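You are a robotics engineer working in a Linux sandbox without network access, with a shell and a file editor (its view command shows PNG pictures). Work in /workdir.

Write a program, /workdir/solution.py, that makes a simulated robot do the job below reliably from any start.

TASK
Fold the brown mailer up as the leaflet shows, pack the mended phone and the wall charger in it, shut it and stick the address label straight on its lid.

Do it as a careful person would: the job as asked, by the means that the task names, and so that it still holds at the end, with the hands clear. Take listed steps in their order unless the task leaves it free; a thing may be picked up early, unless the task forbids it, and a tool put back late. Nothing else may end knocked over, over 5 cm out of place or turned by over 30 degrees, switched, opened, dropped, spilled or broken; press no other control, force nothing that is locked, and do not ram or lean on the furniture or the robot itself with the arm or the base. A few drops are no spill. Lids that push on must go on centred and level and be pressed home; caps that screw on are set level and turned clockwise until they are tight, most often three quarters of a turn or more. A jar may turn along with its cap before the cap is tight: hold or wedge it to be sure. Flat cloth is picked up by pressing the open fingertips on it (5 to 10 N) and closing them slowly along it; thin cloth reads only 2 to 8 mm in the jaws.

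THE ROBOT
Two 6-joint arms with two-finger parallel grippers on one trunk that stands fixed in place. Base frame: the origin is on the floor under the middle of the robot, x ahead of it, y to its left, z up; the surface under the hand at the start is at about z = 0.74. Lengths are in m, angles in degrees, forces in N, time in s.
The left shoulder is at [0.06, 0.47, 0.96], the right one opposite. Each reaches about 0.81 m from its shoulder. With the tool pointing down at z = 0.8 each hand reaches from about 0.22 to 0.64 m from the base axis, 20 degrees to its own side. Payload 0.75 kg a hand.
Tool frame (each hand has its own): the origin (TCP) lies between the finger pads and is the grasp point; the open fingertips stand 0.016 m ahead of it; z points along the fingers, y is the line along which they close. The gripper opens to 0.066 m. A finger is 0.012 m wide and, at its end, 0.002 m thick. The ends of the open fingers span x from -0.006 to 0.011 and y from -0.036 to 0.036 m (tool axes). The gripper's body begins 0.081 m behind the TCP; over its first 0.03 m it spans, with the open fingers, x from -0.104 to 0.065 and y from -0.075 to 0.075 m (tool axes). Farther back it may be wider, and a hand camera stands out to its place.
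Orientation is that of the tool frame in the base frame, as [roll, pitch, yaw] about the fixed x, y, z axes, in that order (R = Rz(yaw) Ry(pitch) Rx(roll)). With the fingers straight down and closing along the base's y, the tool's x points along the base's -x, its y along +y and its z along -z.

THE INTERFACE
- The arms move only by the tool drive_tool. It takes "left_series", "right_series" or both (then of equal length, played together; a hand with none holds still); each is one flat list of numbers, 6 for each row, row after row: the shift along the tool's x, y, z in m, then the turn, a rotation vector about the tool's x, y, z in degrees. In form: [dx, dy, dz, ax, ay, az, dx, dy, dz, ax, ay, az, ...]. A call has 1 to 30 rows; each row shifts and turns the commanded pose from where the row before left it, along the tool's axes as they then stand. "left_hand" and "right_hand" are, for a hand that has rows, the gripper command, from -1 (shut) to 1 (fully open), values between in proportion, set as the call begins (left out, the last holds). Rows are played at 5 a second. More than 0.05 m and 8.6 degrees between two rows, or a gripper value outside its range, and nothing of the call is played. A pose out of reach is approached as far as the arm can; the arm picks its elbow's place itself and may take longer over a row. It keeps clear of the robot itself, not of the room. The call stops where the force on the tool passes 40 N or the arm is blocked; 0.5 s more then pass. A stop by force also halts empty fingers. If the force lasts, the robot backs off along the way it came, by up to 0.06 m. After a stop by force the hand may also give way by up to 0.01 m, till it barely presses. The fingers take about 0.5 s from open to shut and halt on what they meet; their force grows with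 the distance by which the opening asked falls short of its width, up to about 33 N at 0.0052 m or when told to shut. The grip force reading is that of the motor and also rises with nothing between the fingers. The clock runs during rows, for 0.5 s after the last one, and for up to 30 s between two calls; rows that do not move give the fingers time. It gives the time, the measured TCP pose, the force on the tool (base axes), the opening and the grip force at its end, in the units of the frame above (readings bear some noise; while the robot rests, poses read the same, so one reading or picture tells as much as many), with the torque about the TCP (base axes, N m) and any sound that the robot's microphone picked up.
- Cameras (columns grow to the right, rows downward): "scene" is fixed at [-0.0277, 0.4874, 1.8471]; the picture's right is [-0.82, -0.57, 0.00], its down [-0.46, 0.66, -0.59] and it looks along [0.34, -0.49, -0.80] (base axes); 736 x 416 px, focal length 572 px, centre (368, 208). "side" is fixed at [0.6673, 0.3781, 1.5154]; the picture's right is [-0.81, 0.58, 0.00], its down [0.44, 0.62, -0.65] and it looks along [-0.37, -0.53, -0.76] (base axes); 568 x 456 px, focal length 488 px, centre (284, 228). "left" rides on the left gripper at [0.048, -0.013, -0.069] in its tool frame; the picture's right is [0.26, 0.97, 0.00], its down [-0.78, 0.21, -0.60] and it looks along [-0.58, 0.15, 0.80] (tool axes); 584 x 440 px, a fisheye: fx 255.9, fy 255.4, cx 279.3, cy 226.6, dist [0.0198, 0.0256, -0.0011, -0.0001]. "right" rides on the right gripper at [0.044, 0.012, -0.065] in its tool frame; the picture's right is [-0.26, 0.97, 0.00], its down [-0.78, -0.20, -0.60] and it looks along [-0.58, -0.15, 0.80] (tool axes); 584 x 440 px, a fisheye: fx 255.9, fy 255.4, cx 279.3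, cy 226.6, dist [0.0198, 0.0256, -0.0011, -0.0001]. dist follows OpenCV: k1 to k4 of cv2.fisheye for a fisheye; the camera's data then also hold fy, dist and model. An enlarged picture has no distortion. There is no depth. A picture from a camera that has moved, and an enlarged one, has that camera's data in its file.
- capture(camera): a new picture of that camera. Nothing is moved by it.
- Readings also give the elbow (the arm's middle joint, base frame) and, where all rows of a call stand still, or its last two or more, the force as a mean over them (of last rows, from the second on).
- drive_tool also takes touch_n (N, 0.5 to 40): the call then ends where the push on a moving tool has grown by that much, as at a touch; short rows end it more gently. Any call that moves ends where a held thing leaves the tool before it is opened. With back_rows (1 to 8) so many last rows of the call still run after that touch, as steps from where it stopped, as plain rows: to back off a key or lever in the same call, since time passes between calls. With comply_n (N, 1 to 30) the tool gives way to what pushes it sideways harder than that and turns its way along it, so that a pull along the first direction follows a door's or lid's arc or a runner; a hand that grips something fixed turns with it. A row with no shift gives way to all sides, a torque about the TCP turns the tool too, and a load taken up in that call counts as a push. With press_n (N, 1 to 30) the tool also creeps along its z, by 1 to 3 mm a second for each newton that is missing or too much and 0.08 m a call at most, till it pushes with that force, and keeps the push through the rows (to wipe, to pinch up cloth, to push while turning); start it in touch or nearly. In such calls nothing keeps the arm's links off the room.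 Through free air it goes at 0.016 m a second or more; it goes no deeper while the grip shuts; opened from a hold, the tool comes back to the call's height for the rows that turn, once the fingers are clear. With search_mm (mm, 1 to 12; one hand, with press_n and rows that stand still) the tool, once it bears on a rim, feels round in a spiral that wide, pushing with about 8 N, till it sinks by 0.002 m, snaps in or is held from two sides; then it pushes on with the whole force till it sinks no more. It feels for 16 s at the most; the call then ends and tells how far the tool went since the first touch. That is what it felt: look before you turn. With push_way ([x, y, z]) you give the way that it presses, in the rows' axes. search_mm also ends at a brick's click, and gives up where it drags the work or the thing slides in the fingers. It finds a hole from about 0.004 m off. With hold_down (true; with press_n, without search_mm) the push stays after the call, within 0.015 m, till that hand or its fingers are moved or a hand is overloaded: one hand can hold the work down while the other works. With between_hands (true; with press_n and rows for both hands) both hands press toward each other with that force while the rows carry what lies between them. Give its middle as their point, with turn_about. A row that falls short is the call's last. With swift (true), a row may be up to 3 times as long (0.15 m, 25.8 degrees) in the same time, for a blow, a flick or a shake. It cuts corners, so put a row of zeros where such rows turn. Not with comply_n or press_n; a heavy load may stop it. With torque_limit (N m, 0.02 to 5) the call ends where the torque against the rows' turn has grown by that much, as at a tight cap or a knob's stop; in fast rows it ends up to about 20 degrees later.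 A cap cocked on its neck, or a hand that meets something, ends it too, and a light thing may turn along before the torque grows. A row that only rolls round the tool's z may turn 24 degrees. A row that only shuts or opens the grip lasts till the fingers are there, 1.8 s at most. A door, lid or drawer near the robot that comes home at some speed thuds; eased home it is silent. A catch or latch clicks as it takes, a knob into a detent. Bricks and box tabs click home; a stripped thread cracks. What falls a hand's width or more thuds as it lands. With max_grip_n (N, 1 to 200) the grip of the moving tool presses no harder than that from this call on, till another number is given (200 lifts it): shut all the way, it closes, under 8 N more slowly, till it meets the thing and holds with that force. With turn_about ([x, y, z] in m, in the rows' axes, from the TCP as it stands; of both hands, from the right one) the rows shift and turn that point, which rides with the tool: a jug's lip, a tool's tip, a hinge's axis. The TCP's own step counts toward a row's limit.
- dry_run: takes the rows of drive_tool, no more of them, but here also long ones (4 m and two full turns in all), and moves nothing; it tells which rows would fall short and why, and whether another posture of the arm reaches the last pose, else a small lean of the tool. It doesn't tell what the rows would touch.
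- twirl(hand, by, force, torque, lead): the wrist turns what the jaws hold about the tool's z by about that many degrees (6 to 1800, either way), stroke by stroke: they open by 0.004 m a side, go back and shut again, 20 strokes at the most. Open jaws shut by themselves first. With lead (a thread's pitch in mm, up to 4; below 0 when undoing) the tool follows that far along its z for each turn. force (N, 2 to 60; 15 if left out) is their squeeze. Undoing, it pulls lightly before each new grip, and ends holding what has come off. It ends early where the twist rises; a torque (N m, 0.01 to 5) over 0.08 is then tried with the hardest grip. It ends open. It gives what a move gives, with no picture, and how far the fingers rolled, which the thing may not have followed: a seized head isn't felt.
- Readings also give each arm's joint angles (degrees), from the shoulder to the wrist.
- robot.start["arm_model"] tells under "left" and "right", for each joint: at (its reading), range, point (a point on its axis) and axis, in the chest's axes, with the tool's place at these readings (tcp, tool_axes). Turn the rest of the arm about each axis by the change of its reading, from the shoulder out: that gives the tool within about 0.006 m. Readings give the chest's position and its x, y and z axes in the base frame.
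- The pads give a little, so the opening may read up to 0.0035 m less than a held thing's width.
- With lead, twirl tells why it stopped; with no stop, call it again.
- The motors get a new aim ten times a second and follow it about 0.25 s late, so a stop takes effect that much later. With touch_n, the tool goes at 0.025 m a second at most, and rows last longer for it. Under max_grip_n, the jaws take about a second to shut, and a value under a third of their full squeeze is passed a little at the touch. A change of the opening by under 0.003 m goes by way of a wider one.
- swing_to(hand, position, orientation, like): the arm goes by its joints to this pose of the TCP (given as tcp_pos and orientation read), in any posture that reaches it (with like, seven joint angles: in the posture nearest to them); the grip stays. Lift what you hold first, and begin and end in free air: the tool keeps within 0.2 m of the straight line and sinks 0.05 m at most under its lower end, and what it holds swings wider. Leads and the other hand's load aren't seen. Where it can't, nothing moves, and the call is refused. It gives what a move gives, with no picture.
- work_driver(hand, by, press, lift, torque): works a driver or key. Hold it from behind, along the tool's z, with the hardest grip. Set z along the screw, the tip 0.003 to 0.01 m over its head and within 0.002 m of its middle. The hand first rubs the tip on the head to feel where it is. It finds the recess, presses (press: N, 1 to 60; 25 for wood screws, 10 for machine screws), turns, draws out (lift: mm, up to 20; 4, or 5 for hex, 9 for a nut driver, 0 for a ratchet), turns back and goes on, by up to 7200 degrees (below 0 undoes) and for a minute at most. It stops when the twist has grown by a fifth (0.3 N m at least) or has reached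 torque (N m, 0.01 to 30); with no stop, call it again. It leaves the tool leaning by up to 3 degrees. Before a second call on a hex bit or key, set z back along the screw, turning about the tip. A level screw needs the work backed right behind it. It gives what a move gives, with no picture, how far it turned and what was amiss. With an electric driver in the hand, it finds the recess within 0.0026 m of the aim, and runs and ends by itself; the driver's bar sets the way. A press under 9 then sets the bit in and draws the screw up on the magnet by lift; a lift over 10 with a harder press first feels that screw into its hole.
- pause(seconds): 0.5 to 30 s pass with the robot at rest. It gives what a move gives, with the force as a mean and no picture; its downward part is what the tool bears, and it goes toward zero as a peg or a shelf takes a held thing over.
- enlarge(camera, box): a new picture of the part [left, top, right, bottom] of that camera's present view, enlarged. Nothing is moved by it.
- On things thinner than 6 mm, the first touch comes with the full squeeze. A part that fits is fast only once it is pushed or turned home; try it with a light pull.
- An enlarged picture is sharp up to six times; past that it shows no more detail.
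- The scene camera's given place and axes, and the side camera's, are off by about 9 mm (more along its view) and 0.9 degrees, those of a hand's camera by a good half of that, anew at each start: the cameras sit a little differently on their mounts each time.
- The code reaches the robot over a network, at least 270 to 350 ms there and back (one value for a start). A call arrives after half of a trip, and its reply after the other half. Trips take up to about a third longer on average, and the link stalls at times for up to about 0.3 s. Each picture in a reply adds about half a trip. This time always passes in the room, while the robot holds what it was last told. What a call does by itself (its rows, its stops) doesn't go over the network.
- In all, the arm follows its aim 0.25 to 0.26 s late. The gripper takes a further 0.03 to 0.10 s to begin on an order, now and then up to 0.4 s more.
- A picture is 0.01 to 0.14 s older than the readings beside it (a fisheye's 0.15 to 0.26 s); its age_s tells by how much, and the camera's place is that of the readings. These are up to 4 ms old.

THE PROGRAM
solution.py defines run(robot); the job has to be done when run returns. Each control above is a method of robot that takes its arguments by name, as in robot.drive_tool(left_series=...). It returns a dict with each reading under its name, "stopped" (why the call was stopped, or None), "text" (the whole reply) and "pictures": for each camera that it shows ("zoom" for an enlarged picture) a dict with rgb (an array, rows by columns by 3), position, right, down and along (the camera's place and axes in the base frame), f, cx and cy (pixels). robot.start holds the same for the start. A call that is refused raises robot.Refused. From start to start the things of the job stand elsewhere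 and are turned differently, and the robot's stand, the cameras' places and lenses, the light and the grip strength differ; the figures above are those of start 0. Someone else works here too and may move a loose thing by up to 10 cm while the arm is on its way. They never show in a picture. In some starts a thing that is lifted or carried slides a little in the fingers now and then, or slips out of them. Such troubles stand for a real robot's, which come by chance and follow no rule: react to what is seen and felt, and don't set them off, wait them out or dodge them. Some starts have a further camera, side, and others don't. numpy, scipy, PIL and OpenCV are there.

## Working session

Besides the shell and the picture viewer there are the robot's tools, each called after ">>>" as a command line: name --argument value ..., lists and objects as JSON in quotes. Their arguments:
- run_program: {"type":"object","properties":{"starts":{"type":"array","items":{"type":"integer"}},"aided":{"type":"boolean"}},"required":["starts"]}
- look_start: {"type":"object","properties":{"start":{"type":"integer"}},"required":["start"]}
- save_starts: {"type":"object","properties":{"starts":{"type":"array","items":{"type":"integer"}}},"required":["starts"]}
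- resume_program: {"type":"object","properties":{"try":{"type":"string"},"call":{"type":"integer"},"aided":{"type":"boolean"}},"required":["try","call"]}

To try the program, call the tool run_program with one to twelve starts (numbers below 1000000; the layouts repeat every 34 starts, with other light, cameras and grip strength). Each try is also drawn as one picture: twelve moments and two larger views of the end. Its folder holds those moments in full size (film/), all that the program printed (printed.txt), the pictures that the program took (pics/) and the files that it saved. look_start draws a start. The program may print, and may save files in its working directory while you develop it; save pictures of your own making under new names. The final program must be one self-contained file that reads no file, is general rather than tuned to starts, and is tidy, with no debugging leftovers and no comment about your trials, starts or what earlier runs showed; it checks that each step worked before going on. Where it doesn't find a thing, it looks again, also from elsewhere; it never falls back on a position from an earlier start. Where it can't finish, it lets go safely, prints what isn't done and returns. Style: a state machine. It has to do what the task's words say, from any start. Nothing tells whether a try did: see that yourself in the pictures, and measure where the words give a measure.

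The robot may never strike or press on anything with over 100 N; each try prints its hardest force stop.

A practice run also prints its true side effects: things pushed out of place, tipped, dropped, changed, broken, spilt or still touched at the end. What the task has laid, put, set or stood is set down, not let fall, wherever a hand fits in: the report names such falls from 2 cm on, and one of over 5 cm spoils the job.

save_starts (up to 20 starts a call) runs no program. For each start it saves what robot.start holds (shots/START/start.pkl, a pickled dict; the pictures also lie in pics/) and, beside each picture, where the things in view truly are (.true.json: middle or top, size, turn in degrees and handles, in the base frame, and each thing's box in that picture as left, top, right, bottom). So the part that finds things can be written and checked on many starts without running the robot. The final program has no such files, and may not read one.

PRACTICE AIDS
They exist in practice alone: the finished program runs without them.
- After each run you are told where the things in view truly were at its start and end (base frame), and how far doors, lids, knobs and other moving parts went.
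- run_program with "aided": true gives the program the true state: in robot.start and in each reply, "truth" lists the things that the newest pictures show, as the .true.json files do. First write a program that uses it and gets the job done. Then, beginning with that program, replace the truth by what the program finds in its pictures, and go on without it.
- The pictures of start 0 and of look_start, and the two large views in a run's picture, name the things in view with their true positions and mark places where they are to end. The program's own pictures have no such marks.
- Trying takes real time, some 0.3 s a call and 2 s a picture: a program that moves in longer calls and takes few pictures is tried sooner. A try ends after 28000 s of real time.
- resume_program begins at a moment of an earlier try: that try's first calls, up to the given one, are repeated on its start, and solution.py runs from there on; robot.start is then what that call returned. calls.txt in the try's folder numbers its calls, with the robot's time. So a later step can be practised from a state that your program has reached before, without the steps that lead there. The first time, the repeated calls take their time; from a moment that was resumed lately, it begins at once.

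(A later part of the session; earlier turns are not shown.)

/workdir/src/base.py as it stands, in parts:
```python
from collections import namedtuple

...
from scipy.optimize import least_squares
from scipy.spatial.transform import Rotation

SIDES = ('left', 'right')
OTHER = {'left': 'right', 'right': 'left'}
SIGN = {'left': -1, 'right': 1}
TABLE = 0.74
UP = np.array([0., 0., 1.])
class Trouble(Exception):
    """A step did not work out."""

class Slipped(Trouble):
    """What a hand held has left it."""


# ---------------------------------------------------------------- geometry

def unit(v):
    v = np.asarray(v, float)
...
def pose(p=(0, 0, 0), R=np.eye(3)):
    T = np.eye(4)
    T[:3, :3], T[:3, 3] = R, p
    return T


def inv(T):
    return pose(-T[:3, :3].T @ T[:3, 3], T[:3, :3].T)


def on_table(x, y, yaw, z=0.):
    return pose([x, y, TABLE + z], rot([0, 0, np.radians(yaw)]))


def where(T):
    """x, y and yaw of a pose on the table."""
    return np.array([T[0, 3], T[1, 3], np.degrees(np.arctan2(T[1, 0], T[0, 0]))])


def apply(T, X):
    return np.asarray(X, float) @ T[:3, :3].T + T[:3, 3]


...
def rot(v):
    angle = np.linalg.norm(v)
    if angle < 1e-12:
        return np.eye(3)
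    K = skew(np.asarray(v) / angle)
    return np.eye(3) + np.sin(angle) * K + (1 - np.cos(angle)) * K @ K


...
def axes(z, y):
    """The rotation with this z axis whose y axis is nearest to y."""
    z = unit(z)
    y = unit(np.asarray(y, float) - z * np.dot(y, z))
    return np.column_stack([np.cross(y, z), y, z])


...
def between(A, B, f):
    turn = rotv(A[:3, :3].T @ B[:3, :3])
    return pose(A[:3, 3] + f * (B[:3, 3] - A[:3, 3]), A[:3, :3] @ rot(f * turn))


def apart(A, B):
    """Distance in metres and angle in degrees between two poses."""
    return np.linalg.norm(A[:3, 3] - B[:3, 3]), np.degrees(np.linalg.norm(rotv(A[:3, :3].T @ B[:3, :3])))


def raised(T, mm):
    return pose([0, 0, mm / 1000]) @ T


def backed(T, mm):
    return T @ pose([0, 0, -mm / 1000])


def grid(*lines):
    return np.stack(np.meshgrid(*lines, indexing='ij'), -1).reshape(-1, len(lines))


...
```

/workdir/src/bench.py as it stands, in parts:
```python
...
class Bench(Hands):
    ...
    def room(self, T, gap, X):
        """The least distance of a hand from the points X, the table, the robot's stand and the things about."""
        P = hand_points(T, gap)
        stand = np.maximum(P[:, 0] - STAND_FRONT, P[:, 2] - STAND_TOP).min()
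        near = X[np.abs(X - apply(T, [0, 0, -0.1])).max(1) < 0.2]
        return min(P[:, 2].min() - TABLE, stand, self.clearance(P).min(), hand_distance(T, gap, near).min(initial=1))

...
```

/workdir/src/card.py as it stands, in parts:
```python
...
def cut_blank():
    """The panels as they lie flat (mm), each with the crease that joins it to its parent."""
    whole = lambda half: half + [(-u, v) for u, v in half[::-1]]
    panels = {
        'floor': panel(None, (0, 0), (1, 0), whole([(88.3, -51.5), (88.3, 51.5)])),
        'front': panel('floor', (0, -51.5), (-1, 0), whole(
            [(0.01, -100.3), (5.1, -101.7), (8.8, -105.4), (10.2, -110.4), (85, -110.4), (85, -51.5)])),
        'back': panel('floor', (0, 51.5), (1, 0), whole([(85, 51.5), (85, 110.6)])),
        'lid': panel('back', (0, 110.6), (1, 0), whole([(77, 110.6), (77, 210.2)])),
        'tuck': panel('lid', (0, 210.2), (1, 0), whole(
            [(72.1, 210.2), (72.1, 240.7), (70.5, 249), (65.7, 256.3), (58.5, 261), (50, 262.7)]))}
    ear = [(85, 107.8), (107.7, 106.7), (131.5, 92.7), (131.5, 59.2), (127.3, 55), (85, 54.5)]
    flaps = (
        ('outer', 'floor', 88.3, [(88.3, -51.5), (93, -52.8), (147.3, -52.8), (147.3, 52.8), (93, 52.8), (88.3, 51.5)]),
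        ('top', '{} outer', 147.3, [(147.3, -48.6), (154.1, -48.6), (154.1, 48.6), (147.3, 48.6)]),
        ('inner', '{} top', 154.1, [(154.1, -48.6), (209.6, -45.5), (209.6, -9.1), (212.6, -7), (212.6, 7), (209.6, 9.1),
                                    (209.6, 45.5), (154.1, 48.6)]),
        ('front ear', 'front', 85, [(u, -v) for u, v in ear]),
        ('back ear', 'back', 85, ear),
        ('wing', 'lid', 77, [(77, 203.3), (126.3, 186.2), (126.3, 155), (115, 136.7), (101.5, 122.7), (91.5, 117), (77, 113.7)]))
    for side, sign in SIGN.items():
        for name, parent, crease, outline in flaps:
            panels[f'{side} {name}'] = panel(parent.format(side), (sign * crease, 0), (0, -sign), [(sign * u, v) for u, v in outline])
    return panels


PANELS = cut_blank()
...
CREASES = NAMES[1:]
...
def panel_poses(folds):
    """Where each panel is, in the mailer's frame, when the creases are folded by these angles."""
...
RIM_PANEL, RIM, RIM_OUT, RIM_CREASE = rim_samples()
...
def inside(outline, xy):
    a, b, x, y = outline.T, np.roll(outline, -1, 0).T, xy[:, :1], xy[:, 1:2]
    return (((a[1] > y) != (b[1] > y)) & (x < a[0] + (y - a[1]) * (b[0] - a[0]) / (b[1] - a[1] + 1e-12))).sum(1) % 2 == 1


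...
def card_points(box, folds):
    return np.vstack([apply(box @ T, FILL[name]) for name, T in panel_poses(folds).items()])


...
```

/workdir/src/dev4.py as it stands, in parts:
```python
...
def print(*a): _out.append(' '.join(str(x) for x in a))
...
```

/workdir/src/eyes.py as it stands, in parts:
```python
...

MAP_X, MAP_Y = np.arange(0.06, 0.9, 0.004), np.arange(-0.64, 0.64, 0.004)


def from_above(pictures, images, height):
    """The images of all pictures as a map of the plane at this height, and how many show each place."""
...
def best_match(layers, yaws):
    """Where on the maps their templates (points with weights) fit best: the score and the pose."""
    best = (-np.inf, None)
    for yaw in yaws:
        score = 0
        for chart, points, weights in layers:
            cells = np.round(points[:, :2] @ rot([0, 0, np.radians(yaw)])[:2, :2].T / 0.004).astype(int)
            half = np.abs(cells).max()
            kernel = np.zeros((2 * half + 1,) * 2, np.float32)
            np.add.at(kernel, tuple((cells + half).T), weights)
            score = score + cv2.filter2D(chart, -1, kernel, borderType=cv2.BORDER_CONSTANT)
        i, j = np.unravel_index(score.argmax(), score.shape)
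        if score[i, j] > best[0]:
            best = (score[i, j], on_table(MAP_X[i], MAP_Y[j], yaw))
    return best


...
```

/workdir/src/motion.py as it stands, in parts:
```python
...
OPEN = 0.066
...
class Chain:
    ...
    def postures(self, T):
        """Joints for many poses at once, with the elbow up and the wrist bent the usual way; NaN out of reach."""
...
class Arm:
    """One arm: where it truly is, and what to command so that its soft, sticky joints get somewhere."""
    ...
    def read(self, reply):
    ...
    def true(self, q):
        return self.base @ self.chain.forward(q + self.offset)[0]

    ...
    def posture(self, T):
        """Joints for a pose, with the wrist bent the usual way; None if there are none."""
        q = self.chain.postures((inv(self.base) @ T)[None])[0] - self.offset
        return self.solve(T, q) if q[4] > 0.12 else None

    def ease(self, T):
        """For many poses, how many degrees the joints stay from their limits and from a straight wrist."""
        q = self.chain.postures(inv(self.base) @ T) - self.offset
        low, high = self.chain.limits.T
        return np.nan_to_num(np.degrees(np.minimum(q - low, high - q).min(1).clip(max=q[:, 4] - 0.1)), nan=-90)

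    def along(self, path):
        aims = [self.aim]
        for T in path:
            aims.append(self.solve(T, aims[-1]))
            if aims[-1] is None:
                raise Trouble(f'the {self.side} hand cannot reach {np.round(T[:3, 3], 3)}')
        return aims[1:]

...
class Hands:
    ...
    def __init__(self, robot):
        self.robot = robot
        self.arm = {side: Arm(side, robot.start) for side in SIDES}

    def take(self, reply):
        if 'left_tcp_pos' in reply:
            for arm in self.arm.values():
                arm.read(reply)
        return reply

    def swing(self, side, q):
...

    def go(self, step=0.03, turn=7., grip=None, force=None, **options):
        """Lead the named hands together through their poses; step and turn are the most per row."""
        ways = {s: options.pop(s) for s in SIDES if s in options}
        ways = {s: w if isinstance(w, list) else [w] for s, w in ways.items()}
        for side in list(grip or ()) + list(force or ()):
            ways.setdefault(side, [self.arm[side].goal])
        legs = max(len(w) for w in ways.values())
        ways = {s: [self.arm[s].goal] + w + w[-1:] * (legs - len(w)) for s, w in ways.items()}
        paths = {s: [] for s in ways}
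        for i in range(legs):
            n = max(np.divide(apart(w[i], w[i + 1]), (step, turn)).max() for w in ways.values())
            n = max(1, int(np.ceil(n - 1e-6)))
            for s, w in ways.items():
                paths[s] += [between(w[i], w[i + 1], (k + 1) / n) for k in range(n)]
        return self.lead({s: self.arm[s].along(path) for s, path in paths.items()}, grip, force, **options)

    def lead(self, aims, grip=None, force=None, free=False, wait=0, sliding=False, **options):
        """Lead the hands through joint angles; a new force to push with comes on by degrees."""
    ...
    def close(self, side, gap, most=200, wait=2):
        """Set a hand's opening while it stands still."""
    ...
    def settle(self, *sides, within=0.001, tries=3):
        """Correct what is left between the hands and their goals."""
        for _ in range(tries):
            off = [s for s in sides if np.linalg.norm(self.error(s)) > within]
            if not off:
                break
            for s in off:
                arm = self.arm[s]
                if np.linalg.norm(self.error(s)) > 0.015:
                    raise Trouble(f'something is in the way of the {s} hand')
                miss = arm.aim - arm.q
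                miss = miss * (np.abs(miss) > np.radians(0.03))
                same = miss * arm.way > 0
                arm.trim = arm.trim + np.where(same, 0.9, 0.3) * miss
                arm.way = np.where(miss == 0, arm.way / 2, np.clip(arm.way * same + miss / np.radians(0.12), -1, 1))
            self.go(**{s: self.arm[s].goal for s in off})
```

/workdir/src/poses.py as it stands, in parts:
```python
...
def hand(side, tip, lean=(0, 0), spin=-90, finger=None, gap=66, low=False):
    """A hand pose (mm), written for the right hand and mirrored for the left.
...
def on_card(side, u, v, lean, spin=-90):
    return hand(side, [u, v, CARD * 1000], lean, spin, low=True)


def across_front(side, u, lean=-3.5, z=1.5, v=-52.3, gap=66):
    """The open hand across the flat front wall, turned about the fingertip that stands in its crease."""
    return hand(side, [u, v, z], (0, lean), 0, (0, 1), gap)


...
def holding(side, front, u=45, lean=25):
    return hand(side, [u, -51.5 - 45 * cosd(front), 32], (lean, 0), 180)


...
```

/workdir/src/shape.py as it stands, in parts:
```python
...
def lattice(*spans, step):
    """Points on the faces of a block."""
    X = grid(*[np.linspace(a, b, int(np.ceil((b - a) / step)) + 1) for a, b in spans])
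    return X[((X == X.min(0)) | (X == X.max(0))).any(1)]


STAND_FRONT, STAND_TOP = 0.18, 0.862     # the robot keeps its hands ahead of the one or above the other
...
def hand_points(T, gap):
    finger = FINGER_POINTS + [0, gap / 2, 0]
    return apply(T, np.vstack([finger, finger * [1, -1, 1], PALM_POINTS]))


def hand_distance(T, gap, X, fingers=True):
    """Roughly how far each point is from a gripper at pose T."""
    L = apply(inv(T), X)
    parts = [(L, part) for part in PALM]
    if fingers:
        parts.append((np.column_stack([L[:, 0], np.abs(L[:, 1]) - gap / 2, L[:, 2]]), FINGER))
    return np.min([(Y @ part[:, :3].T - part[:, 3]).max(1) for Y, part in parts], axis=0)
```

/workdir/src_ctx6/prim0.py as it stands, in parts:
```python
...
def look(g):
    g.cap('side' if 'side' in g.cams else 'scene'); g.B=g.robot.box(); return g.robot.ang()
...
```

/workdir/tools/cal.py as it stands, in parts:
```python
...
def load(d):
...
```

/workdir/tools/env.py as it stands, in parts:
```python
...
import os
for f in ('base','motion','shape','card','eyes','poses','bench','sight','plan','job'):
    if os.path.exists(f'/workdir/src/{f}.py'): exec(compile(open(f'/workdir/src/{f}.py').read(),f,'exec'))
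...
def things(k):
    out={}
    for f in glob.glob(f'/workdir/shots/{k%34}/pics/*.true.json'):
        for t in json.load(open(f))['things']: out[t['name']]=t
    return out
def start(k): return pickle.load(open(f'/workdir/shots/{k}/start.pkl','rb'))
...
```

```bash
cd /workdir; python3 - <<'E'
s=open('/workdir/src/motion.py').read()
old=s[s.index('    def ease(self, T):'):s.index('    def along(self, path):')]
new='''    def ease(self, T):
        """For many poses, how many degrees the joints stay from their limits and from a straight elbow or wrist."""
        q = self.chain.postures(inv(self.base) @ T) - self.offset
        low, high = self.chain.limits.T
        spare = np.column_stack([q - low, high - q, (q[:, 2] - 0.3) / 2, q[:, 4] - 0.1])
        return np.nan_to_num(np.degrees(spare.min(1)), nan=-90)

'''
open('/workdir/src/motion.py','w').write(s.replace(old,new))
E
cat > src/room.py <<'E'

# ---------------------------------------------------------------- the room on the table

SIZES = {'phone': np.array([0.112, 0.049, 0.016]), 'charger': np.array([0.069, 0.035, 0.018]),
         'feeder': np.array([0.122, 0.142, 0.076])}
CELL = 0.004
MAP_X, MAP_Y, MAP_Z = np.arange(0.06, 0.9, CELL), np.arange(-0.64, 0.64, CELL), np.arange(CELL / 2, 0.32, CELL)


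def signed_distance(solid):
    return np.float32(ndimage.distance_transform_edt(~solid) - ndimage.distance_transform_edt(solid) + solid - 0.5) * CELL


def look_up(field, X):
    cells = np.rint((X - [MAP_X[0], MAP_Y[0], TABLE + MAP_Z[0]]) / CELL).astype(np.int32)
    return field[tuple(cells[..., i].clip(0, n - 1) for i, n in enumerate(field.shape))]


def block_distance(T, size, X):
    """How far points are from a block that stands on the table at pose T."""
    d = np.abs(apply(inv(T), X) - size * UP / 2) - size / 2
    return np.linalg.norm(d.clip(0), axis=-1) + d.max(-1).clip(max=0)


class Room:
    """The table's outline, the heights of what stands on it for good, and the loose things."""

    def __init__(self, table, heights, things):
        self.table, self.things = signed_distance(~table), things
        self.field = signed_distance(heights[..., None] > MAP_Z)

    def support(self, X):
        """How far points are from the table's edge, on its inner side."""
        return look_up(self.table, X)

    def clearance(self, X, but=()):
        d = look_up(self.field, X)
        for name, T in self.things.items():
            if name not in but:
                near = (np.abs(X[..., 0] - T[0, 3]) < 0.12) & (np.abs(X[..., 1] - T[1, 3]) < 0.12)
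                d[near] = np.minimum(d[near], block_distance(T, SIZES[name], X[near]))
        return d


def carried(frames, X):
    """The points X as each of many frames carries them."""
    return np.float32(X) @ np.float32(frames[:, :3, :3]).transpose(0, 2, 1) + np.float32(frames[:, None, :3, 3])


def frames_at(places):
    frames = np.tile(pose([0, 0, TABLE]), (len(places), 1, 1))
    frames[:, :2, 3], frames[:, :3, :3] = places[:, :2], Rotation.from_euler('z', places[:, 2:], degrees=True).as_matrix()
    return frames
E
cat > src/plan.py <<'E'

# ---------------------------------------------------------------- planning where to work

PLACES = grid(np.arange(0.25, 0.425, 0.0125), np.arange(-0.26, 0.17, 0.02), np.arange(-135, -44, 5))
FLOOR = np.column_stack([PANELS['floor'].outline, np.zeros(4)])
AMPLE = 0.02


def outline_points(folds):
    frames = np.array(list(panel_poses(folds).values()))
    return (np.einsum('nij,nj->ni', frames[RIM_PANEL, :3, :3], RIM) + frames[RIM_PANEL, :3, 3])[RIM_CREASE == 0][::3]


class Planner(Sight):
    """Chooses places for the mailer at which the hands can do a step."""

    def card_margin(self, frames, folds, but=()):
        edges = self.room.clearance(carried(frames, outline_points(folds)), but).min(1)
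        return np.minimum(edges, self.room.support(carried(frames, FLOOR)).min(1))

    def hand_margin(self, frames, needs, margin, but=(), least=-0.01):
        """Lower the margins to what these (side, pose, opening) leave, with the mailer at each of the frames."""
        margin = np.minimum(margin, np.full(len(frames), AMPLE))
        for side, T, _ in needs:
            k = np.flatnonzero(margin > least)
            margin[k] = np.minimum(margin[k], (self.arm[side].ease(frames[k] @ T) - 4) * 0.002)
            if T[2, 3] < 0.02:
                margin[k] = np.minimum(margin[k], self.room.support(carried(frames[k], apply(T, FINGERTIPS))).min(1))
        for side, T, gap in needs:
            k = np.flatnonzero(margin > least)
            X = carried(frames[k], hand_points(T, gap))
            stand = np.maximum(X[..., 0] - STAND_FRONT - 0.004, X[..., 2] - STAND_TOP).min(1)
            margin[k] = np.min([margin[k], 2 * stand, self.room.clearance(X, but).min(1) - 0.003], axis=0)
        return margin

    def best_place(self, ways, folds=None, but=()):
        """Of several ways (each a list of needs), the one with most room, the place for it and its margin."""
        here = where(self.box)
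        places = np.vstack([here, PLACES])
        frames = frames_at(places)
        card = np.minimum(self.card_margin(frames, {**self.folds, **(folds or {})}, but), AMPLE)
        loosely = max(0, 0.004 - self.card_margin(frames[:1], self.folds, but)[0])
        for f in (0.2, 0.4, 0.6, 0.8, 1):
            k = np.flatnonzero(card > -0.01)
            card[k] = np.minimum(card[k], 3 * (self.card_margin(frames_at(here + f * (places[k] - here)), self.folds, but) + loosely))
        cost = 0.03 * np.linalg.norm((places - here) * [1, 1, 0.002], axis=1) + 1e-4 * np.abs(places[:, 2] + 90)
        cost[0] -= 0.008
        best = None
        for way, needs in ways.items():
            margin = self.hand_margin(frames, needs, card, but)
            k = np.argmax(np.where(margin > 0, margin, 10 * margin) - cost)
            score = min(margin[k], 10 * margin[k]) - cost[k]
            if best is None or score > best[0]:
                best = score, way, frames[k], margin[k]
        return best[1:]
E
cat >> src/shape.py <<'E'
E
sed -i 's/^def hand_points(T, gap):/FINGERTIPS = np.array([[0, 0.035, 0], [0, -0.035, 0]])\n\n\ndef hand_points(T, gap):/' src/shape.py
python3 - <<'E'
s=open('/workdir/src/shape.py').read().replace("/ 1000\n\n\nFINGERTIPS","/ 1000\nFINGERTIPS"); open('/workdir/src/shape.py','w').write(s)
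s=open('/workdir/src/eyes.py').read().replace("MAP_X, MAP_Y = np.arange(0.06, 0.9, 0.004), np.arange(-0.64, 0.64, 0.004)\n\n\n","").replace("/ 0.004)","/ CELL)"); open('/workdir/src/eyes.py','w').write(s)
s=open('/workdir/tools/env.py').read().replace("'card','eyes'","'card','room','eyes'"); open('/workdir/tools/env.py','w').write(s)
E
cat > tools/rooms.py <<'E'
EASELS=pickle.load(open('/workdir/tools/easels.pkl','rb'))
def approx(k):
    class R: start=start(k)
    g=Planner(R); T=things(k); m=T['brown mailer']; g.box=on_table(*m['centre'][:2],m['yaw'])
    e,tab=EASELS[k]; h=np.zeros(e.shape,np.uint8); cv2.fillPoly(h,[cv2.convexHull(np.argwhere(e)[:,::-1].astype(np.int32))],1)
    H=np.minimum(.3,ndimage.distance_transform_edt(h)*.004*3.5)
    f=lambda n:on_table(*T[n]['centre'][:2],T[n]['yaw'])
    th={'phone':f('mended phone'),'charger':f('wall charger'),'feeder':f('address label')@pose([0,.034,0])}
    H[(MAP_X[:,None]>.42)&(MAP_X[:,None]<.6)&(MAP_Y>th['feeder'][1,3]+.09)]=.1
    g.room=Room(tab>0,H,th); return g
E
cat > /tmp/a.py <<'E'
exec(open('/workdir/tools/env.py').read()); exec(open('/workdir/tools/rooms.py').read())
for k in map(int,sys.argv[1:]):
    g=approx(k); o=f'{k:2d}'; t=time.time()
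    ways={(s,u):[(s,across_front(s,u,a),OPEN) for a in (-3.5,53)] for s in SIDES for u in (-60,-25,25,60)}
    for but in ((),('phone','charger')):
        w,B,m=g.best_place(ways,but=but); o+=f" | {w[0][0]}{w[1]:4d} {where(B)*[1e3,1e3,1]} m={m*1e3:.0f}"
    print(o,where(g.box)*[1e3,1e3,1],f'{time.time()-t:.0f}s')
E
export OMP_NUM_THREADS=1 OPENBLAS_NUM_THREADS=1; python3 /tmp/a.py $(seq 0 16) > /tmp/o1 & python3 /tmp/a.py $(seq 17 33) > /tmp/o2; wait; cat /tmp/o1 /tmp/o2
```

```text
 0 | r  25 [ 375. -100. -115.] m=18 | r  60 [ 362.5 -100.   -85. ] m=20 [319. -69. -73.] 7s
 1 | r  60 [ 350. -100.  -80.] m=12 | r -60 [ 337.5 -160.  -115. ] m=20 [ 284.  -60. -121.] 5s
 2 | r -25 [ 325.  -40. -130.] m=12 | r -60 [ 325. -140. -125.] m=20 [ 282. -103. -105.] 2s
 3 | l -60 [312.5  80.  -50. ] m=18 | r  25 [ 375. -140.  -90.] m=20 [228.  34. -93.] 3s
 4 | l -25 [350. 100. -70.] m=11 | r  60 [362.5 -80.  -90. ] m=19 [281.  53. -85.] 3s
 5 | l  60 [ 362.5   80.  -105. ] m=9 | r  60 [ 400. -100. -100.] m=20 [341.  58. -97.] 2s
 6 | r  60 [375. -60. -95.] m=15 | r  60 [ 375. -100.  -90.] m=20 [ 294.  -75. -101.] 4s
 7 | r -25 [ 337.5  -60.  -125. ] m=17 | r  60 [362.5 -80.  -90. ] m=19 [352. -17. -78.] 3s
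 8 | r  60 [325. -80. -60.] m=10 | r  60 [ 337.5 -120.   -65. ] m=20 [339. -42. -66.] 2s
 9 | r -60 [ 312.5  -60.  -125. ] m=10 | r -60 [ 312.5  -80.  -135. ] m=20 [ 317.  -50. -101.] 2s
10 | r  25 [ 362.5  -40.  -130. ] m=20 | r  25 [ 362.5  -40.  -130. ] m=20 [ 368.  -37. -118.] 2s
11 | l  60 [ 337.5  120.  -115. ] m=20 | l  60 [ 337.5  120.  -115. ] m=20 [ 342.   56. -122.] 2s
12 | r  60 [ 350. -120.  -75.] m=20 | r  60 [ 350. -120.  -75.] m=20 [332. -66. -85.] 3s
13 | l  60 [350.  60. -95.] m=-0 | l  25 [362.5  20.  -45. ] m=20 [266.  59. -66.] 3s
14 | l  25 [362.5  -0.  -60. ] m=9 | r  60 [ 350. -120.  -75.] m=20 [258. -43. -64.] 4s
15 | r  60 [337.5 -60.  -70. ] m=2 | r  60 [ 325. -120.  -60.] m=20 [313. -32. -73.] 3s
16 | r -60 [ 312.5  -60.  -125. ] m=6 | r  60 [362.5 -80.  -90. ] m=19 [295. -48. -98.] 3s
17 | l  60 [362.5  60.  -95. ] m=10 | r  60 [ 375. -100.  -90.] m=20 [ 359.   51. -109.] 4s
18 | r  60 [ 337.5 -100.   -65. ] m=16 | r  60 [ 362.5 -100.   -85. ] m=20 [375. -84. -73.] 3s
19 | r -60 [ 362.5 -180.  -115. ] m=7 | r  60 [ 325. -140.  -55.] m=20 [249. -16. -67.] 5s
20 | r  60 [ 375. -100.  -90.] m=20 | r  60 [ 375. -100.  -90.] m=20 [328. -99. -87.] 2s
21 | l  60 [375. 100. -90.] m=20 | l  60 [375. 100. -90.] m=20 [344. 116. -75.] 2s
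22 | l  60 [ 337.5   40.  -105. ] m=-0 | r  60 [ 325. -120.  -60.] m=20 [286.  28. -82.] 3s
23 | r  60 [337.5 -60.  -70. ] m=8 | r  60 [ 325. -120.  -60.] m=20 [349. -22. -64.] 2s
24 | l  25 [369. 116. -75.] m=15 | l  25 [369. 116. -75.] m=15 [369. 116. -75.] 2s
25 | l -60 [312.5  60.  -55. ] m=9 | l -25 [325.  40. -50.] m=17 [326.  76. -74.] 2s
26 | l  60 [375. 100. -90.] m=20 | l  60 [375. 100. -90.] m=20 [330. 104. -72.] 3s
27 | r  60 [ 312.5 -160.   -50. ] m=6 | r  60 [ 325. -140.  -50.] m=20 [ 239. -124.  -74.] 2s
28 | r  60 [ 325. -100.  -60.] m=17 | r -60 [ 337.5 -160.  -115. ] m=20 [ 239. -154. -100.] 2s
29 | r  60 [348. -23. -84.] m=-0 | r  60 [ 350. -120.  -75.] m=20 [348. -23. -84.] 3s
30 | r  25 [ 362.5   -0.  -125. ] m=12 | r  25 [ 362.5  -20.  -130. ] m=20 [ 334.   17. -121.] 4s
31 | r  60 [ 325. -120.  -60.] m=20 | r  60 [ 375. -100.  -90.] m=20 [346. -44. -67.] 4s
32 | r -60 [ 300. -140. -135.] m=12 | r  60 [ 325. -140.  -45.] m=20 [322.  82. -68.] 2s
33 | r  60 [337.5 -80.  -70. ] m=12 | r -60 [ 325. -120. -125.] m=20 [ 290. -122. -105.] 2s
```

```bash
cd /workdir; d=$(ls -d runs/071_start12); ls $d $d/pics | head -30 | tr '\n' ' '; echo; head -c 700 $d/pics/$(ls $d/pics | grep json | sed -n 6p); echo; sed -n '1,8p' $d/calls.txt | cut -c1-150; df -h /workdir | tail -1; du -sh runs; python3 - <<'E'
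import pickle
L=pickle.load(open('/workdir/runs/070_start12/log.pkl','rb'))
r=L[3][1]; print([k for k in r]); print([ (t['name'],[k for k in t if k!='name']) for t in r['truth']][:4])
E
```

```text
runs/071_start12: cal.pkl calls.txt film film.png out.txt pics printed.txt solution.py start.pkl tour.pkl  runs/071_start12/pics: 000_left.json 000_left.png 000_right.json 000_right.png 000_scene.json 000_scene.png 000_side.json 000_side.png 007_left.json 007_left.png 010_left.json 010_left.png 012_left.json 012_left.png 015_left.json 015_left.png 017_left.json 
{"position": [0.296, 0.1284, 0.9566], "right": [-0.2531, 0.6836, -0.6846], "down": [0.7764, 0.5657, 0.2777], "along": [0.5772, -0.4612, -0.6739], "f": 255.9, "cx": 279.3, "cy": 226.6, "fy": 255.4, "dist": [0.0198, 0.0256, -0.0011, -0.0001], "model": "fisheye", "age_s": 0.212}
1 3.5 s swing_to
2 4.5 s swing_to
3 7.3 s drive_tool
4 9.8 s drive_tool
5 12.0 s drive_tool
6 12.3 s capture
7 15.7 s drive_tool
8 16.0 s capture
/dev/vda        252G  3.8G   78G   5% /
2.0G	runs
['stopped', 'text', 't', 'left_tcp_pos', 'left_orientation', 'left_force', 'left_torque', 'left_finger_gap', 'left_finger_force', 'left_joint angles', 'left_elbow', 'right_tcp_pos', 'right_orientation', 'right_force', 'right_torque', 'right_finger_gap', 'right_finger_force', 'right_joint angles', 'right_elbow', "right joints allow a turn about the tool's z of", 'chest position', 'chest axes', 'truth', 'pictures']
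[('brown mailer', ['centre', 'size', 'yaw', 'tilt', 'foot_top_z']), ('mended phone', ['centre', 'size', 'yaw', 'tilt', 'foot_top_z']), ('brown mailer inside', ['top', 'size', 'yaw']), ('wall charger', ['centre', 'size', 'yaw', 'tilt', 'foot_top_z'])]
```

```bash
cd /workdir; grep -h SOUND runs/06*/out.txt | sort | uniq -c | head -5; python3 - <<'E'
s=open('/workdir/src/motion.py').read()
old=s[s.index('    def go(self, step'):s.index('        for side in list(grip')]
new='''    def go(self, ways, step=0.03, turn=7., grip=None, force=None, **options):
        """Lead hands together, each through its poses; step and turn are the most per row."""
        ways = {s: w if isinstance(w, list) else [w] for s, w in ways.items()}
'''
s=s.replace(old,new).replace("self.go(**{s: self.arm[s].goal for s in off})","self.go({s: self.arm[s].goal for s in off})")
s=s.replace('''        self.arm = {side: Arm(side, robot.start) for side in SIDES}
''','''        self.arm = {side: Arm(side, robot.start) for side in SIDES}
        self.clicks = 0
''').replace('''                arm.read(reply)
        return reply''','''                arm.read(reply)
        self.clicks += any('sound' in key and 'click' in str(value) for key, value in reply.items())
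        return reply''')
open('/workdir/src/motion.py','w').write(s)
s=open('/workdir/src/base.py').read().replace('''class Slipped(Trouble):
    """What a hand held has left it."""
''','''class Slipped(Trouble):
    """What a hand held has left it."""


class Again(Exception):
    """Things have been rearranged, so the step has to begin anew."""
''').replace("import namedtuple","import Counter, namedtuple")
open('/workdir/src/base.py','w').write(s)
E
cat > src/bench.py <<'E'

# ---------------------------------------------------------------- moving about the bench

class Bench(Hands):
    """Both hands, with what is known of the mailer and of the things round it."""

    def __init__(self, robot):
        super().__init__(robot)
        self.box, self.folds, self.room = None, dict.fromkeys(CREASES, 0.), None

    def spare(self, T, gap, X):
        """The least distance of a hand from the points X, the table, the robot's stand and the things about."""
        P = hand_points(T, gap)
        stand = np.maximum(P[:, 0] - STAND_FRONT, P[:, 2] - STAND_TOP).min()
        near = X[np.abs(X - apply(T, [0, 0, -0.1])).max(1) < 0.2]
        things = self.room.clearance(P).min() if self.room else 1
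        return min(P[:, 2].min() - TABLE, stand, things, hand_distance(T, gap, near).min(initial=1))

    def parking(self, side, like=None):
        """A pose beside the mailer from which the hand's camera sees it."""
        T = on_table(0.3, np.clip(self.box[1, 3], -0.12, 0.06), -90) @ hand(side, [220, 0, 160], (25, 0))
        return T if like is None else pose(T[:3, 3], axes(T[:3, 2], like[:3, 1]))

    def travel(self, side, T, gap=None):
        """Take a hand to a pose by a way that is clear, and set its opening."""
        arm, other = self.arm[side], self.arm[OTHER[side]]
        gap = arm.grip if gap is None else gap
        A, goal = arm.goal, arm.posture(T)
        if goal is None:
            raise Trouble(f'the {side} hand cannot reach {np.round(T[:3, 3], 3)}')
        X = np.vstack([hand_points(other.T, other.gap), card_points(self.box, self.folds)])
        width = max(gap, arm.gap)
        ends = [self.spare(A, width, X), self.spare(T, width, X)]
        over = lambda P, h: raised(P, max(0, h - (P[2, 3] - TABLE) * 1000))
        ways = [[]] + [[over(A, h), over(T, h)] for h in (60, 110, 160)]
        for h in (0, 110, 160):
            for back in (0, 50):
                ways.append([over(backed(A, back), h), self.parking(side, A), self.parking(side, T), over(backed(T, back), h)])
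        best, most = None, -0.006
        for way in ways:
            stops = [arm.aim] + [arm.posture(P) for P in way] + [goal]
            if any(q is None for q in stops):
                continue
            path = []
            for a, b in zip(stops, stops[1:]):
                n = max(np.abs(b - a).max() / 0.13, apart(arm.true(a), arm.true(b))[0] / 0.03)
                path += list(np.linspace(a, b, int(np.ceil(n)) + 1)[1:])
            least = 1
            for P in map(arm.true, path):
                need = min(0.02, *(e + 0.15 * apart(P, E)[0] for e, E in zip(ends, (A, T))))
                least = min(least, self.spare(P, width, X) - need)
            if least > most:
                best, most = path or [goal], least
            if most > -0.001:
                break
        if best is None:
            raise Trouble(f'the {side} hand finds no clear way to {np.round(T[:3, 3], 3)}')
        self.lead({side: best}, {side: gap}, {side: np.zeros(3)}, free=True, wait=1)

    def park(self, *sides):
        for side in sides:
            distance, angle = apart(self.arm[side].goal, self.parking(side))
            if distance > 0.03 or angle > 5:
                self.travel(side, self.parking(side))

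    def work(self, side, poses, push=None, gap=None, **options):
        """Lead a hand through poses in the mailer's frame; push is a force in that frame, mirrored for the left hand."""
        force = None if push is None else {side: self.box[:3, :3] @ np.multiply(push, [SIGN[side], 1, 1])}
        self.go({side: [self.box @ T for T in poses]}, force=force, grip=None if gap is None else {side: gap}, **options)

    def bear_down(self, force, *sides):
        self.go({}, force={s: -force * UP for s in sides}, wait=1)

    def relax(self, *sides):
        """Stop pushing, so that the hands stay where they are."""
        for s in sides:
            self.arm[s].trim = np.zeros(6)
        self.lead({s: [self.arm[s].q] for s in sides}, force={s: np.zeros(3) for s in sides})

    def lift_off(self, *sides):
        self.relax(*sides)
        self.go({s: [raised(self.arm[s].goal, h) for h in (5, 25)] for s in sides}, step=0.012)

    def back_off(self, side, height=0.09):
        """Draw a hand back along its fingers till their tips are at this height."""
        T = self.arm[side].goal
        self.go({side: backed(T, np.clip((TABLE + height - T[2, 3]) / -T[2, 2] * 1000, 20, 110))}, sliding=True)
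E
cat > src/plan.py <<'E'

# ---------------------------------------------------------------- making room to work

PLACES = grid(np.arange(0.25, 0.425, 0.0125), np.arange(-0.26, 0.17, 0.02), np.arange(-135, -44, 5))
RESTS = grid(np.arange(0.22, 0.62, 0.02), np.arange(-0.5, 0.05, 0.02), np.arange(-180, 180, 30))
FLOOR = np.column_stack([PANELS['floor'].outline, np.zeros(4)])
AMPLE = 0.02
GOODS = ('phone', 'charger')
DRAG_SPOTS = (('outer', 115, 20), ('outer', 115, -25), ('back ear', 105, 80), ('wing', 100, 165), ('wing', 55, 160))


def outline_points(folds):
    frames = np.array(list(panel_poses(folds).values()))
    return (np.einsum('nij,nj->ni', frames[RIM_PANEL, :3, :3], RIM) + frames[RIM_PANEL, :3, 3])[RIM_CREASE == 0][::3]


class Planner(Sight):
    """Chooses places at which the hands can do a step, and moves the mailer and the goods there.

    A need is a hand, its pose in the frame of a thing and its opening."""

    def __init__(self, robot):
        super().__init__(robot)
        self.holder, self.borrowed = None, None

    def card_margin(self, frames, folds, but=()):
        edges = self.room.clearance(carried(frames, outline_points(folds)), but).min(1)
        return np.minimum(edges, self.room.support(carried(frames, FLOOR)).min(1))

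    def hand_margin(self, frames, needs, margin=AMPLE, but=()):
        """The room that the needs leave, at most the given margin, for each of many frames."""
        frames = np.array(frames)
        margin = np.minimum(margin, np.full(len(frames), AMPLE))
        for side, T, _ in needs:
            k = np.flatnonzero(margin > -0.01)
            if len(k):
                margin[k] = np.minimum(margin[k], (self.arm[side].ease(frames[k] @ T) - 4) * 0.002)
            if T[2, 3] < 0.004:
                margin[k] = np.minimum(margin[k], self.room.support(carried(frames[k], apply(T, FINGERTIPS))).min(1))
        for side, T, gap in needs:
            k = np.flatnonzero(margin > -0.01)
            X = carried(frames[k], hand_points(T, gap))
            stand = np.maximum(X[..., 0] - STAND_FRONT - 0.004, X[..., 2] - STAND_TOP).min(1)
            margin[k] = np.min([margin[k], 2 * stand, self.room.clearance(X, but).min(1) - 0.003], axis=0)
        return margin

    def best_place(self, ways, folds, but=()):
        """Of several ways, each a list of needs, the one with most room; the place for it and its margin."""
        here = where(self.box)
        places = np.vstack([here, PLACES])
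        frames = frames_at(places)
        card = np.minimum(self.card_margin(frames, {**self.folds, **folds}, but), AMPLE)
        tight = max(0, 0.004 - self.card_margin(frames[:1], self.folds, but)[0])
        held = [self.grasp(self.holder)] if self.holder else []
        for f in (1, 0.8, 0.6, 0.4, 0.2):
            k = 1 + np.flatnonzero(card[1:] > -0.01)
            passing = frames_at(here + f * (places[k] - here))
            card[k] = np.minimum(card[k], 3 * (self.card_margin(passing, self.folds, but) + tight))
            if f in (1, 0.6):
                card[k] = self.hand_margin(passing, held, card[k], but)
        cost = 0.03 * np.linalg.norm((places - here) * [1, 1, 0.002], axis=1) + 1e-4 * np.abs(places[:, 2] + 90)
        cost[0] -= 0.007
        margins = np.array([self.hand_margin(frames, needs, card, but) for needs in ways.values()])
        scores = np.minimum(margins, 10 * margins) - cost - 0.001 * np.arange(len(ways))[:, None]
        way, k = np.unravel_index(scores.argmax(), scores.shape)
        return list(ways)[way], frames[k] if k else None, margins[way, k]

    def make_room(self, ways, **folds):
        """Move the mailer to where one of the ways can be done, with the creases so folded. Gives that way."""
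        for _ in range(4):
            way, place, margin = self.best_place(ways, folds)
            if margin < 0.005 and set(GOODS) & set(self.room.things):
                other_way, other_place, wider = self.best_place(ways, folds, GOODS)
                if wider > margin + 0.005:
                    self.clear_away(self.box if other_place is None else other_place, ways[other_way], folds)
            print('room',way,None if place is None else where(place)*[1e3,1e3,1],round(margin*1000))  #dev
            if margin < -0.004:
                raise Trouble('there is no room to work')
            if place is None:
                return way
            self.move(place)
            reached = self.hand_margin([self.box], ways[way], self.card_margin(self.box[None], {**self.folds, **folds}))
            if reached[0] > min(0.004, margin - 0.003):
                return way
        raise Trouble('the mailer does not go where it is put')

    # ---- moving the mailer

    def grasp(self, side):
        return side, inv(self.box) @ self.arm[side].T, self.arm[side].gap

    def roomiest(self, needs, frames):
        """Of several needs, the one with most room at all the frames; the earlier ones are liked better."""
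        margins = np.array([self.hand_margin(frames, [need]).min() for need in needs])
        return needs[np.argmax(margins - 0.002 * np.arange(len(needs)))]

    def reach(self, side, T, gap):
        """Travel to a pose in the mailer's frame, and make sure that the mailer is still there."""
        before = self.box
        self.travel(side, self.box @ T, gap)
        if not self.holder:
            self.look(near=side)
            if np.divide(apart(before, self.box), (0.012, 4)).max() > 1:
                raise Trouble('the mailer has been moved')

    def press(self, force, *needs):
        """Set fingertips on the card and bear down."""
        for side, T, gap in needs:
            self.reach(side, raised(T, 18), gap)
        self.go({side: [self.box @ raised(T, h) for h in (6, 2, -1.5)] for side, T, _ in needs}, step=0.005)
        self.bear_down(force, *(side for side, _, _ in needs))

    def carry(self, sides, place, weight, friction):
        """Move the hands that are on the mailer so that it comes to a place."""
        grasps = {s: inv(self.box) @ self.arm[s].goal for s in sides}
        pull = {s: (place @ T - self.box @ T)[:3, 3] for s, T in grasps.items()}
        self.go({}, force={s: friction * d / (np.linalg.norm(d) + 0.01) - weight * UP for s, d in pull.items()})
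        self.go({s: [between(self.box, place, f) @ T for f in (0.25, 0.5, 0.75, 1)] for s, T in grasps.items()}, step=0.013, turn=4)
        self.box = place
        self.settle(*sides, within=0.004, tries=2)

    def move(self, place):
        """Take the mailer to a place: by its front wall if that stands, else by pressing on it."""
        frames = [between(self.box, place, f) for f in (0, 0.5, 1)]
        if not self.holder and self.folds['front'] > 65 and self.folds['lid'] < 60:
            holds = [(s, holding(s, self.folds['front'], u), 0.036) for u in (45, 0, -45) for s in SIDES]
            self.take_hold(*self.roomiest(holds, frames)[:2])
        if self.holder:
            self.relax(self.holder)
            self.carry([self.holder], place, 1, 0)
        else:
            if self.folds['lid'] > 60:
                needs = [self.roomiest([(s, hand(s, [0, 0, 61], (10, 0), 180, low=True), 0.06) for s in SIDES[::-1]], frames)]
            else:
                flat = [spot for spot in DRAG_SPOTS if spot[0] == 'outer' or self.folds['back'] < 8]
                needs = [self.roomiest([(s, on_card(s, u, v, (20, -10)), 0) for _, u, v in flat], frames) for s in SIDES]
            sides = [side for side, _, _ in needs]
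            self.press(6, *needs)
            self.carry(sides, place, 6, 3 / len(sides))
            self.lift_off(*sides)
            self.park(*sides)
        self.look()

    def take_hold(self, side, T):
        self.park(OTHER[side])
        self.reach(side, backed(T, 50), 0.036)
        self.work(side, [T], step=0.015)
        self.settle(side, within=0.002)
        if self.close(side, 0, wait=4) < 0.0008:
            raise Trouble('the front wall is not between the fingers')
        self.holder, self.folds['front'] = side, 90
        self.look()

    def hold(self, side, u=45, lean=25):
        """Have the front wall between the fingers of this hand."""
        if self.holder == side and apart(self.grasp(side)[1], holding(side, 90, u, lean))[0] < 0.015:
            return
        self.make_room({side: [(side, holding(side, 80, u, lean), 0.036)]})
        self.let_go()
        self.take_hold(side, holding(side, self.folds['front'], u, lean))

    def let_go(self):
        side, self.holder = self.holder, None
        if side:
            self.relax(side)
            self.close(side, 0.036)
            self.back_off(side)
            self.park(side)
            self.look('front')

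    # ---- moving the goods

    def grips(self, name):
        """The ways to pick a thing up: for each lean of the hand, the frame in which to grip it and the margin."""
        card, best = card_points(self.box, self.folds), {}
        for lean in GRIP_LEANS[name]:
            frames = [self.room.things[name] @ pose(R=rot([0, 0, turn])) for turn in (0, np.pi)]
            T = gripping(lean, 5)
            clear = [hand_distance(F @ T, OPEN, card).min() + 0.004 for F in frames]
            margins = self.hand_margin(frames, [('right', T, OPEN), ('right', gripping(lean, 60), OPEN)], np.array(clear), [name])
            best[lean] = frames[margins.argmax()], margins.max()
        most = max(margin for _, margin in best.values())
        if most < -0.005:
            raise Trouble(f'the {name} cannot be reached')
        return {lean: frame for lean, (frame, margin) in best.items() if margin >= min(0.004, most)}

    def pick(self, name, lean):
        arm = self.arm['right']
        frame = self.grips(name)[lean]
        self.travel('right', frame @ gripping(lean, 45), OPEN)
        self.settle('right', within=0.003)
        found = self.find(name, near='right')
        found = min((found @ pose(R=rot([0, 0, turn])) for turn in (0, np.pi)), key=lambda F: apart(F, frame)[1])
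        if np.divide(apart(found, frame), (0.015, 12)).max() > 1:
            raise Trouble(f'the {name} has been moved')
        self.go({'right': found @ gripping(lean, 25)})
        self.settle('right', within=0.0015)
        self.go({'right': found @ gripping(lean, 5)}, step=0.008)
        if abs(self.close('right', 0, wait=5) - SIZES[name][1]) > 0.007:
            raise Trouble(f'the {name} is not between the fingers')
        self.borrowed = 'right', arm.goal
        del self.room.things[name]

    def put(self, name, T, height):
        """Set the held thing down from above, so that the hand ends at a pose."""
        self.go({'right': raised(self.arm['right'].goal, height)}, step=0.015)
        self.travel('right', raised(T, height))
        self.settle('right', within=0.002)
        self.go({'right': raised(T, 22)}, step=0.015)
        self.go({'right': T}, step=0.006, wait=1)
        if abs(self.arm['right'].gap - SIZES[name][1]) > 0.007:
            raise Slipped(f'the {name} has slipped out')
        self.close('right', min(OPEN, self.arm['right'].gap + 0.007), wait=3)
        self.borrowed = None
        self.go({'right': raised(T, 20)}, step=0.008)
        self.go({'right': raised(T, height + 10)})

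    def clear_away(self, place, needs, folds):
        """If one of the goods is in the way of the mailer or the hands, set it aside."""
        card = [apply(between(self.box, place, f), outline_points(self.folds)) for f in np.linspace(0, 1, 5)]
        used = np.vstack(card + [apply(place, outline_points({**self.folds, **folds}))] + [hand_points(place @ T, gap) for _, T, gap in needs])
        used = used[used[:, 2] < TABLE + 0.04]
        away = {name: block_distance(T, SIZES[name], used).min() for name, T in self.room.things.items() if name in GOODS}
        name = min(away, key=away.get)
        if away[name] > 0.012:
            return
        self.let_go()
        self.find(name)
        lean = next(iter(self.grips(name)))
        frames = frames_at(RESTS)
        rim = carried(frames, lattice(*np.outer(SIZES[name], [-0.5, 0.5])[:2], (0.008, 0.008), step=0.02))
        margin = np.minimum(self.room.support(rim) - 0.008, self.room.clearance(rim, [name]) - 0.01).min(1)
        margin = self.hand_margin(frames, [('right', gripping(lean, z), OPEN) for z in (5, 45)], margin, [name])
        free = cKDTree(used[:, :2]).query(rim[..., :2])[0].min(1)
        free[cv2.convexHull(np.float32(used[:, :2])) is None or inside(cv2.convexHull(np.float32(np.vstack(card)[:, :2]))[:, 0], RESTS[:, :2])] = 0
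        k = np.argmax(np.minimum(free, 0.1) + 20 * np.minimum(margin, 0.006))
        print('aside',name,RESTS[k],free[k],margin[k])  #dev
        if margin[k] < 0 or free[k] < max(away[name], 0) + 0.006:
            return
        self.pick(name, lean)
        self.put(name, frames[k] @ gripping(lean, 5.5), 30)
        self.room.things[name] = frames[k]
        self.park('right')
        raise Again
E
sed -i 's/cv2.convexHull(np.float32(used\[:, :2\])) is None or //' src/plan.py
sed -i 's/^from scipy.spatial.transform import Rotation/from scipy.spatial import cKDTree\nfrom scipy.spatial.transform import Rotation/' src/base.py
cat >> src/poses.py <<'E'


GRIP_LEANS = {'phone': (8, -8, 20, -20), 'charger': (8, -8, 20, -20, 32, -32)}


def gripping(lean, z):
    """The right hand across the middle of a thing that lies with its length along u."""
    return hand('right', [0, 0, z], (lean, 0), 180)


def pinching_label(swing, spin, back=0, up=0):
    """The left hand at the near end of the label, in the label's frame; it may swing about its closing line."""
    T = hand('left', [0, -28 - back, up], (0, -50), spin)
    return T @ pose(R=rot([0, np.radians(swing), 0]))
E
sed -i "s/'feeder': np.array(\[0.122, 0.142, 0.076\])}/'label': np.array([0.052, 0.074, 0.075]), 'feeder': np.array([0.12, 0.118, 0.075])}/" src/room.py
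sed -i "s/'feeder':f('address label')@pose(\[0,.034,0\])/'label':f('address label'),'feeder':f('address label')@pose([0,.045,0])/" tools/rooms.py
cat > /tmp/a.py <<'E'
exec(open('/workdir/tools/env.py').read()); exec(open('/workdir/tools/rooms.py').read())
for k in map(int,sys.argv[1:]):
    g=approx(k); o=f'{k:2d}'
    for n in GOODS:
        fr=[g.room.things[n] @ pose(R=rot([0, 0, turn])) for turn in (0, np.pi)]
        o+=f" {n[0]} "+' '.join('%3d'%max(-99,1000*g.hand_margin(fr,[('right',gripping(l,5),OPEN),('right',gripping(l,60),OPEN)],but=[n]).max()) for l in (8,-8,20,-20,32,-32))
    F=raised(g.room.things['label'],75)
    for spin in (0,180):
        o+=f" L{spin} "+' '.join('%3d'%max(-99,1000*g.hand_margin([F],[('left',pinching_label(sw,spin,b,u),.024) for b,u in ((0,0),(26,0),(20,60))],but=['label'])[0]) for sw in (-60,-40,-20,0,20,40,60))
    print(o)
E
export OMP_NUM_THREADS=1 OPENBLAS_NUM_THREADS=1; python3 /tmp/a.py $(seq 0 16) > /tmp/o1 & python3 /tmp/a.py $(seq 17 33) > /tmp/o2; wait; cat /tmp/o1 /tmp/o2
```

```text
      1   SOUND click
 0 p  20  20  20  12  20  14 c  20  20  20  20   8   9 L0 -13   7   9  12   9   7   4 L180   1   7   9  12   9  -4 -41
 1 p  20  20  20  20  20  20 c  20  20  20  20  11  12 L0 -25   0  -9  12   9   7   4 L180  -1   7   9  12 -13 -21 -61
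 2 p  20  20  20  20  20  20 c  20  20  20  20  20  20 L0 -13   7   9  12   9 -99 -99 L180 -99 -99   9  12   9   7 -15
 3 p  20  20  20  20  13  20 c  20  20  20  20  20  20 L0   4   7 -26 -50 -52 -25 -37 L180 -34 -14 -53 -54 -34   5   0
 4 p  20  20  20  20  20  20 c  20  20  20  20  20  20 L0 -27   2   9  12   9   7   4 L180   4   7   9  12   0 -24 -28
 5 p  20  20  20  20  20  20 c   7  20  17  20   5   7 L0 -13 -16   9  12   9   7 -99 L180 -99  -4   9  12   9 -16 -52
 6 p  20  20  20  20  20  20 c  20  20  20  20  20  20 L0 -41 -21 -11  12   9   7   4 L180   0   7   9  12  -7 -41 -72
 7 p  20  20  20  20  20  20 c   9   6  20  20  20  20 L0   4   7   9  12   9   7   2 L180   3   7   9  12   9   7   4
 8 p  20  19  20   9  13   4 c  20  20  20  20  20  20 L0   4  -7   6   8   2   7   4 L180   4   7   6   8   2  -3   4
 9 p  20  20  20  20  20  20 c  20  20  20  20  20  20 L0  -8   7 -12  12   9   7   4 L180   4   7   9  12 -16  -4 -41
10 p  20  10  20  20  20  20 c  20  20  20  11  15   0 L0 -52 -41 -17   7   9   7   4 L180   4   7   9   8  -8 -41 -68
11 p  20  20  20  20  20  20 c  20  20  20  20  20  20 L0 -41 -25  -4  12   9   7   4 L180   4   7   9  12  -8 -41 -72
12 p  20  20  20  20  20  20 c  20  20  20  20  20  20 L0  -7   7   9  12   9 -99 -99 L180 -99 -99   6  12   9   3 -25
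13 p  20  20  20  20  20  20 c  20  20  20  20  17  18 L0   4   7   9  12   9   7   4 L180   4   7   9  11   9   7 -13
14 p  20  20  20  20  20  20 c  20  20  18  18  10   9 L0  -8   7   9  12   9   7   4 L180   4   7   9  12   9   0 -41
15 p  20  20  20 -11  15  -8 c  18  18  20  20  19  20 L0 -57 -41 -17   0   9   7   4 L180   4   7   9   0  -8 -41 -68
16 p  20  18  20 -13  20 -12 c   0  20   1  20  -4  -2 L0  -7   7   9  12   9   4 -99 L180 -99   7   9  12   9   7 -10
17 p  20  20  20  14  13   0 c  16  16  13  13   5   6 L0  -4   5   9  12   9   7 -99 L180 -99   1   9  12   9  -4 -41
18 p  18  18  20  20  20  20 c  20  20  14  14   8   8 L0 -41 -21  -6  12   9   7   4 L180   0   7   9  12  -2 -41 -72
19 p  20  20  20  20  20  20 c  20  20  20  20  20  20 L0 -25   0 -14  12   9   7   4 L180   4   7   9  12 -10 -17 -57
20 p  20  20  20  20  20  20 c   0  20   7  20   4   6 L0 -41 -17   0  12   9   7 -24 L180 -18  -9   4  12  -4 -41 -72
21 p  20  20  20  20  20  20 c  15  13  20  20  20  20 L0 -68 -57 -41 -25  -4   7   4 L180   4   7   0 -21 -41 -52 -68
22 p  20  20  20  10  20  14 c  15  15  15  15  10   9 L0 -29  -8  -9  12   9   7   4 L180   4   7   9  12 -14 -21 -61
23 p  20  20  20  14  14  13 c   3   0   9  10   2   4 L0 -45 -29 -17  12   9   7   4 L180 -12  -2   8  12 -13 -41 -72
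24 p  20  20  20  20  20  20 c -99 -99 -99 -99  -9 -10 L0 -32 -21   3  12   9   7   4 L180 -16  -9   1  12  -8 -41 -52
25 p -36 -28 -14  -6   7  14 c   8   0  17  16  20  20 L0   4   7   9  12   9   7   4 L180   4   7   9  12   9   7 -13
26 p  20  20  20  20  14  16 c  12  17  20  20  20  20 L0 -52 -41 -17   0   9   7   4 L180   4   7   9  10  -8 -41 -61
27 p  20  20  20  -4  20   0 c  -4  20  -1  20 -12 -11 L0  -4   7   9  12   9 -19 -99 L180 -99 -13   9  12   9   7  -5
28 p  20  20  20  20  20  20 c -12  20 -13  20 -14  -6 L0 -52 -41 -17   0   9   7   4 L180  -1   6   9   3 -13 -41 -61
29 p  20  20  20   9  20   9 c  20  20  20  20  20  20 L0 -45 -21   7  -5   9   7   4 L180   4   7   9   0  -8 -41 -72
30 p -58 -56 -50 -54 -49 -46 c  20  20  20  20  20  20 L0   4   7 -17   1  -2   7   4 L180   4   7   1   1 -12   7   4
31 p  20  20  20  20  20  20 c  -3  -5   8   7  12  12 L0 -45 -25  -4  12   9   7   4 L180   4   7   9  12  -8 -41 -72
32 p  20  20  20  20  20  20 c  20 -13  20  16  20  20 L0 -17   7   9  12   9   7 -18 L180 -13   7   9  12   9   7 -14
33 p  20  20  20   0  20 -12 c  20   5  20  20  20  20 L0   4  -1   9  12   9   7  -1 L180   1   7   9  12   9  -4   3
```

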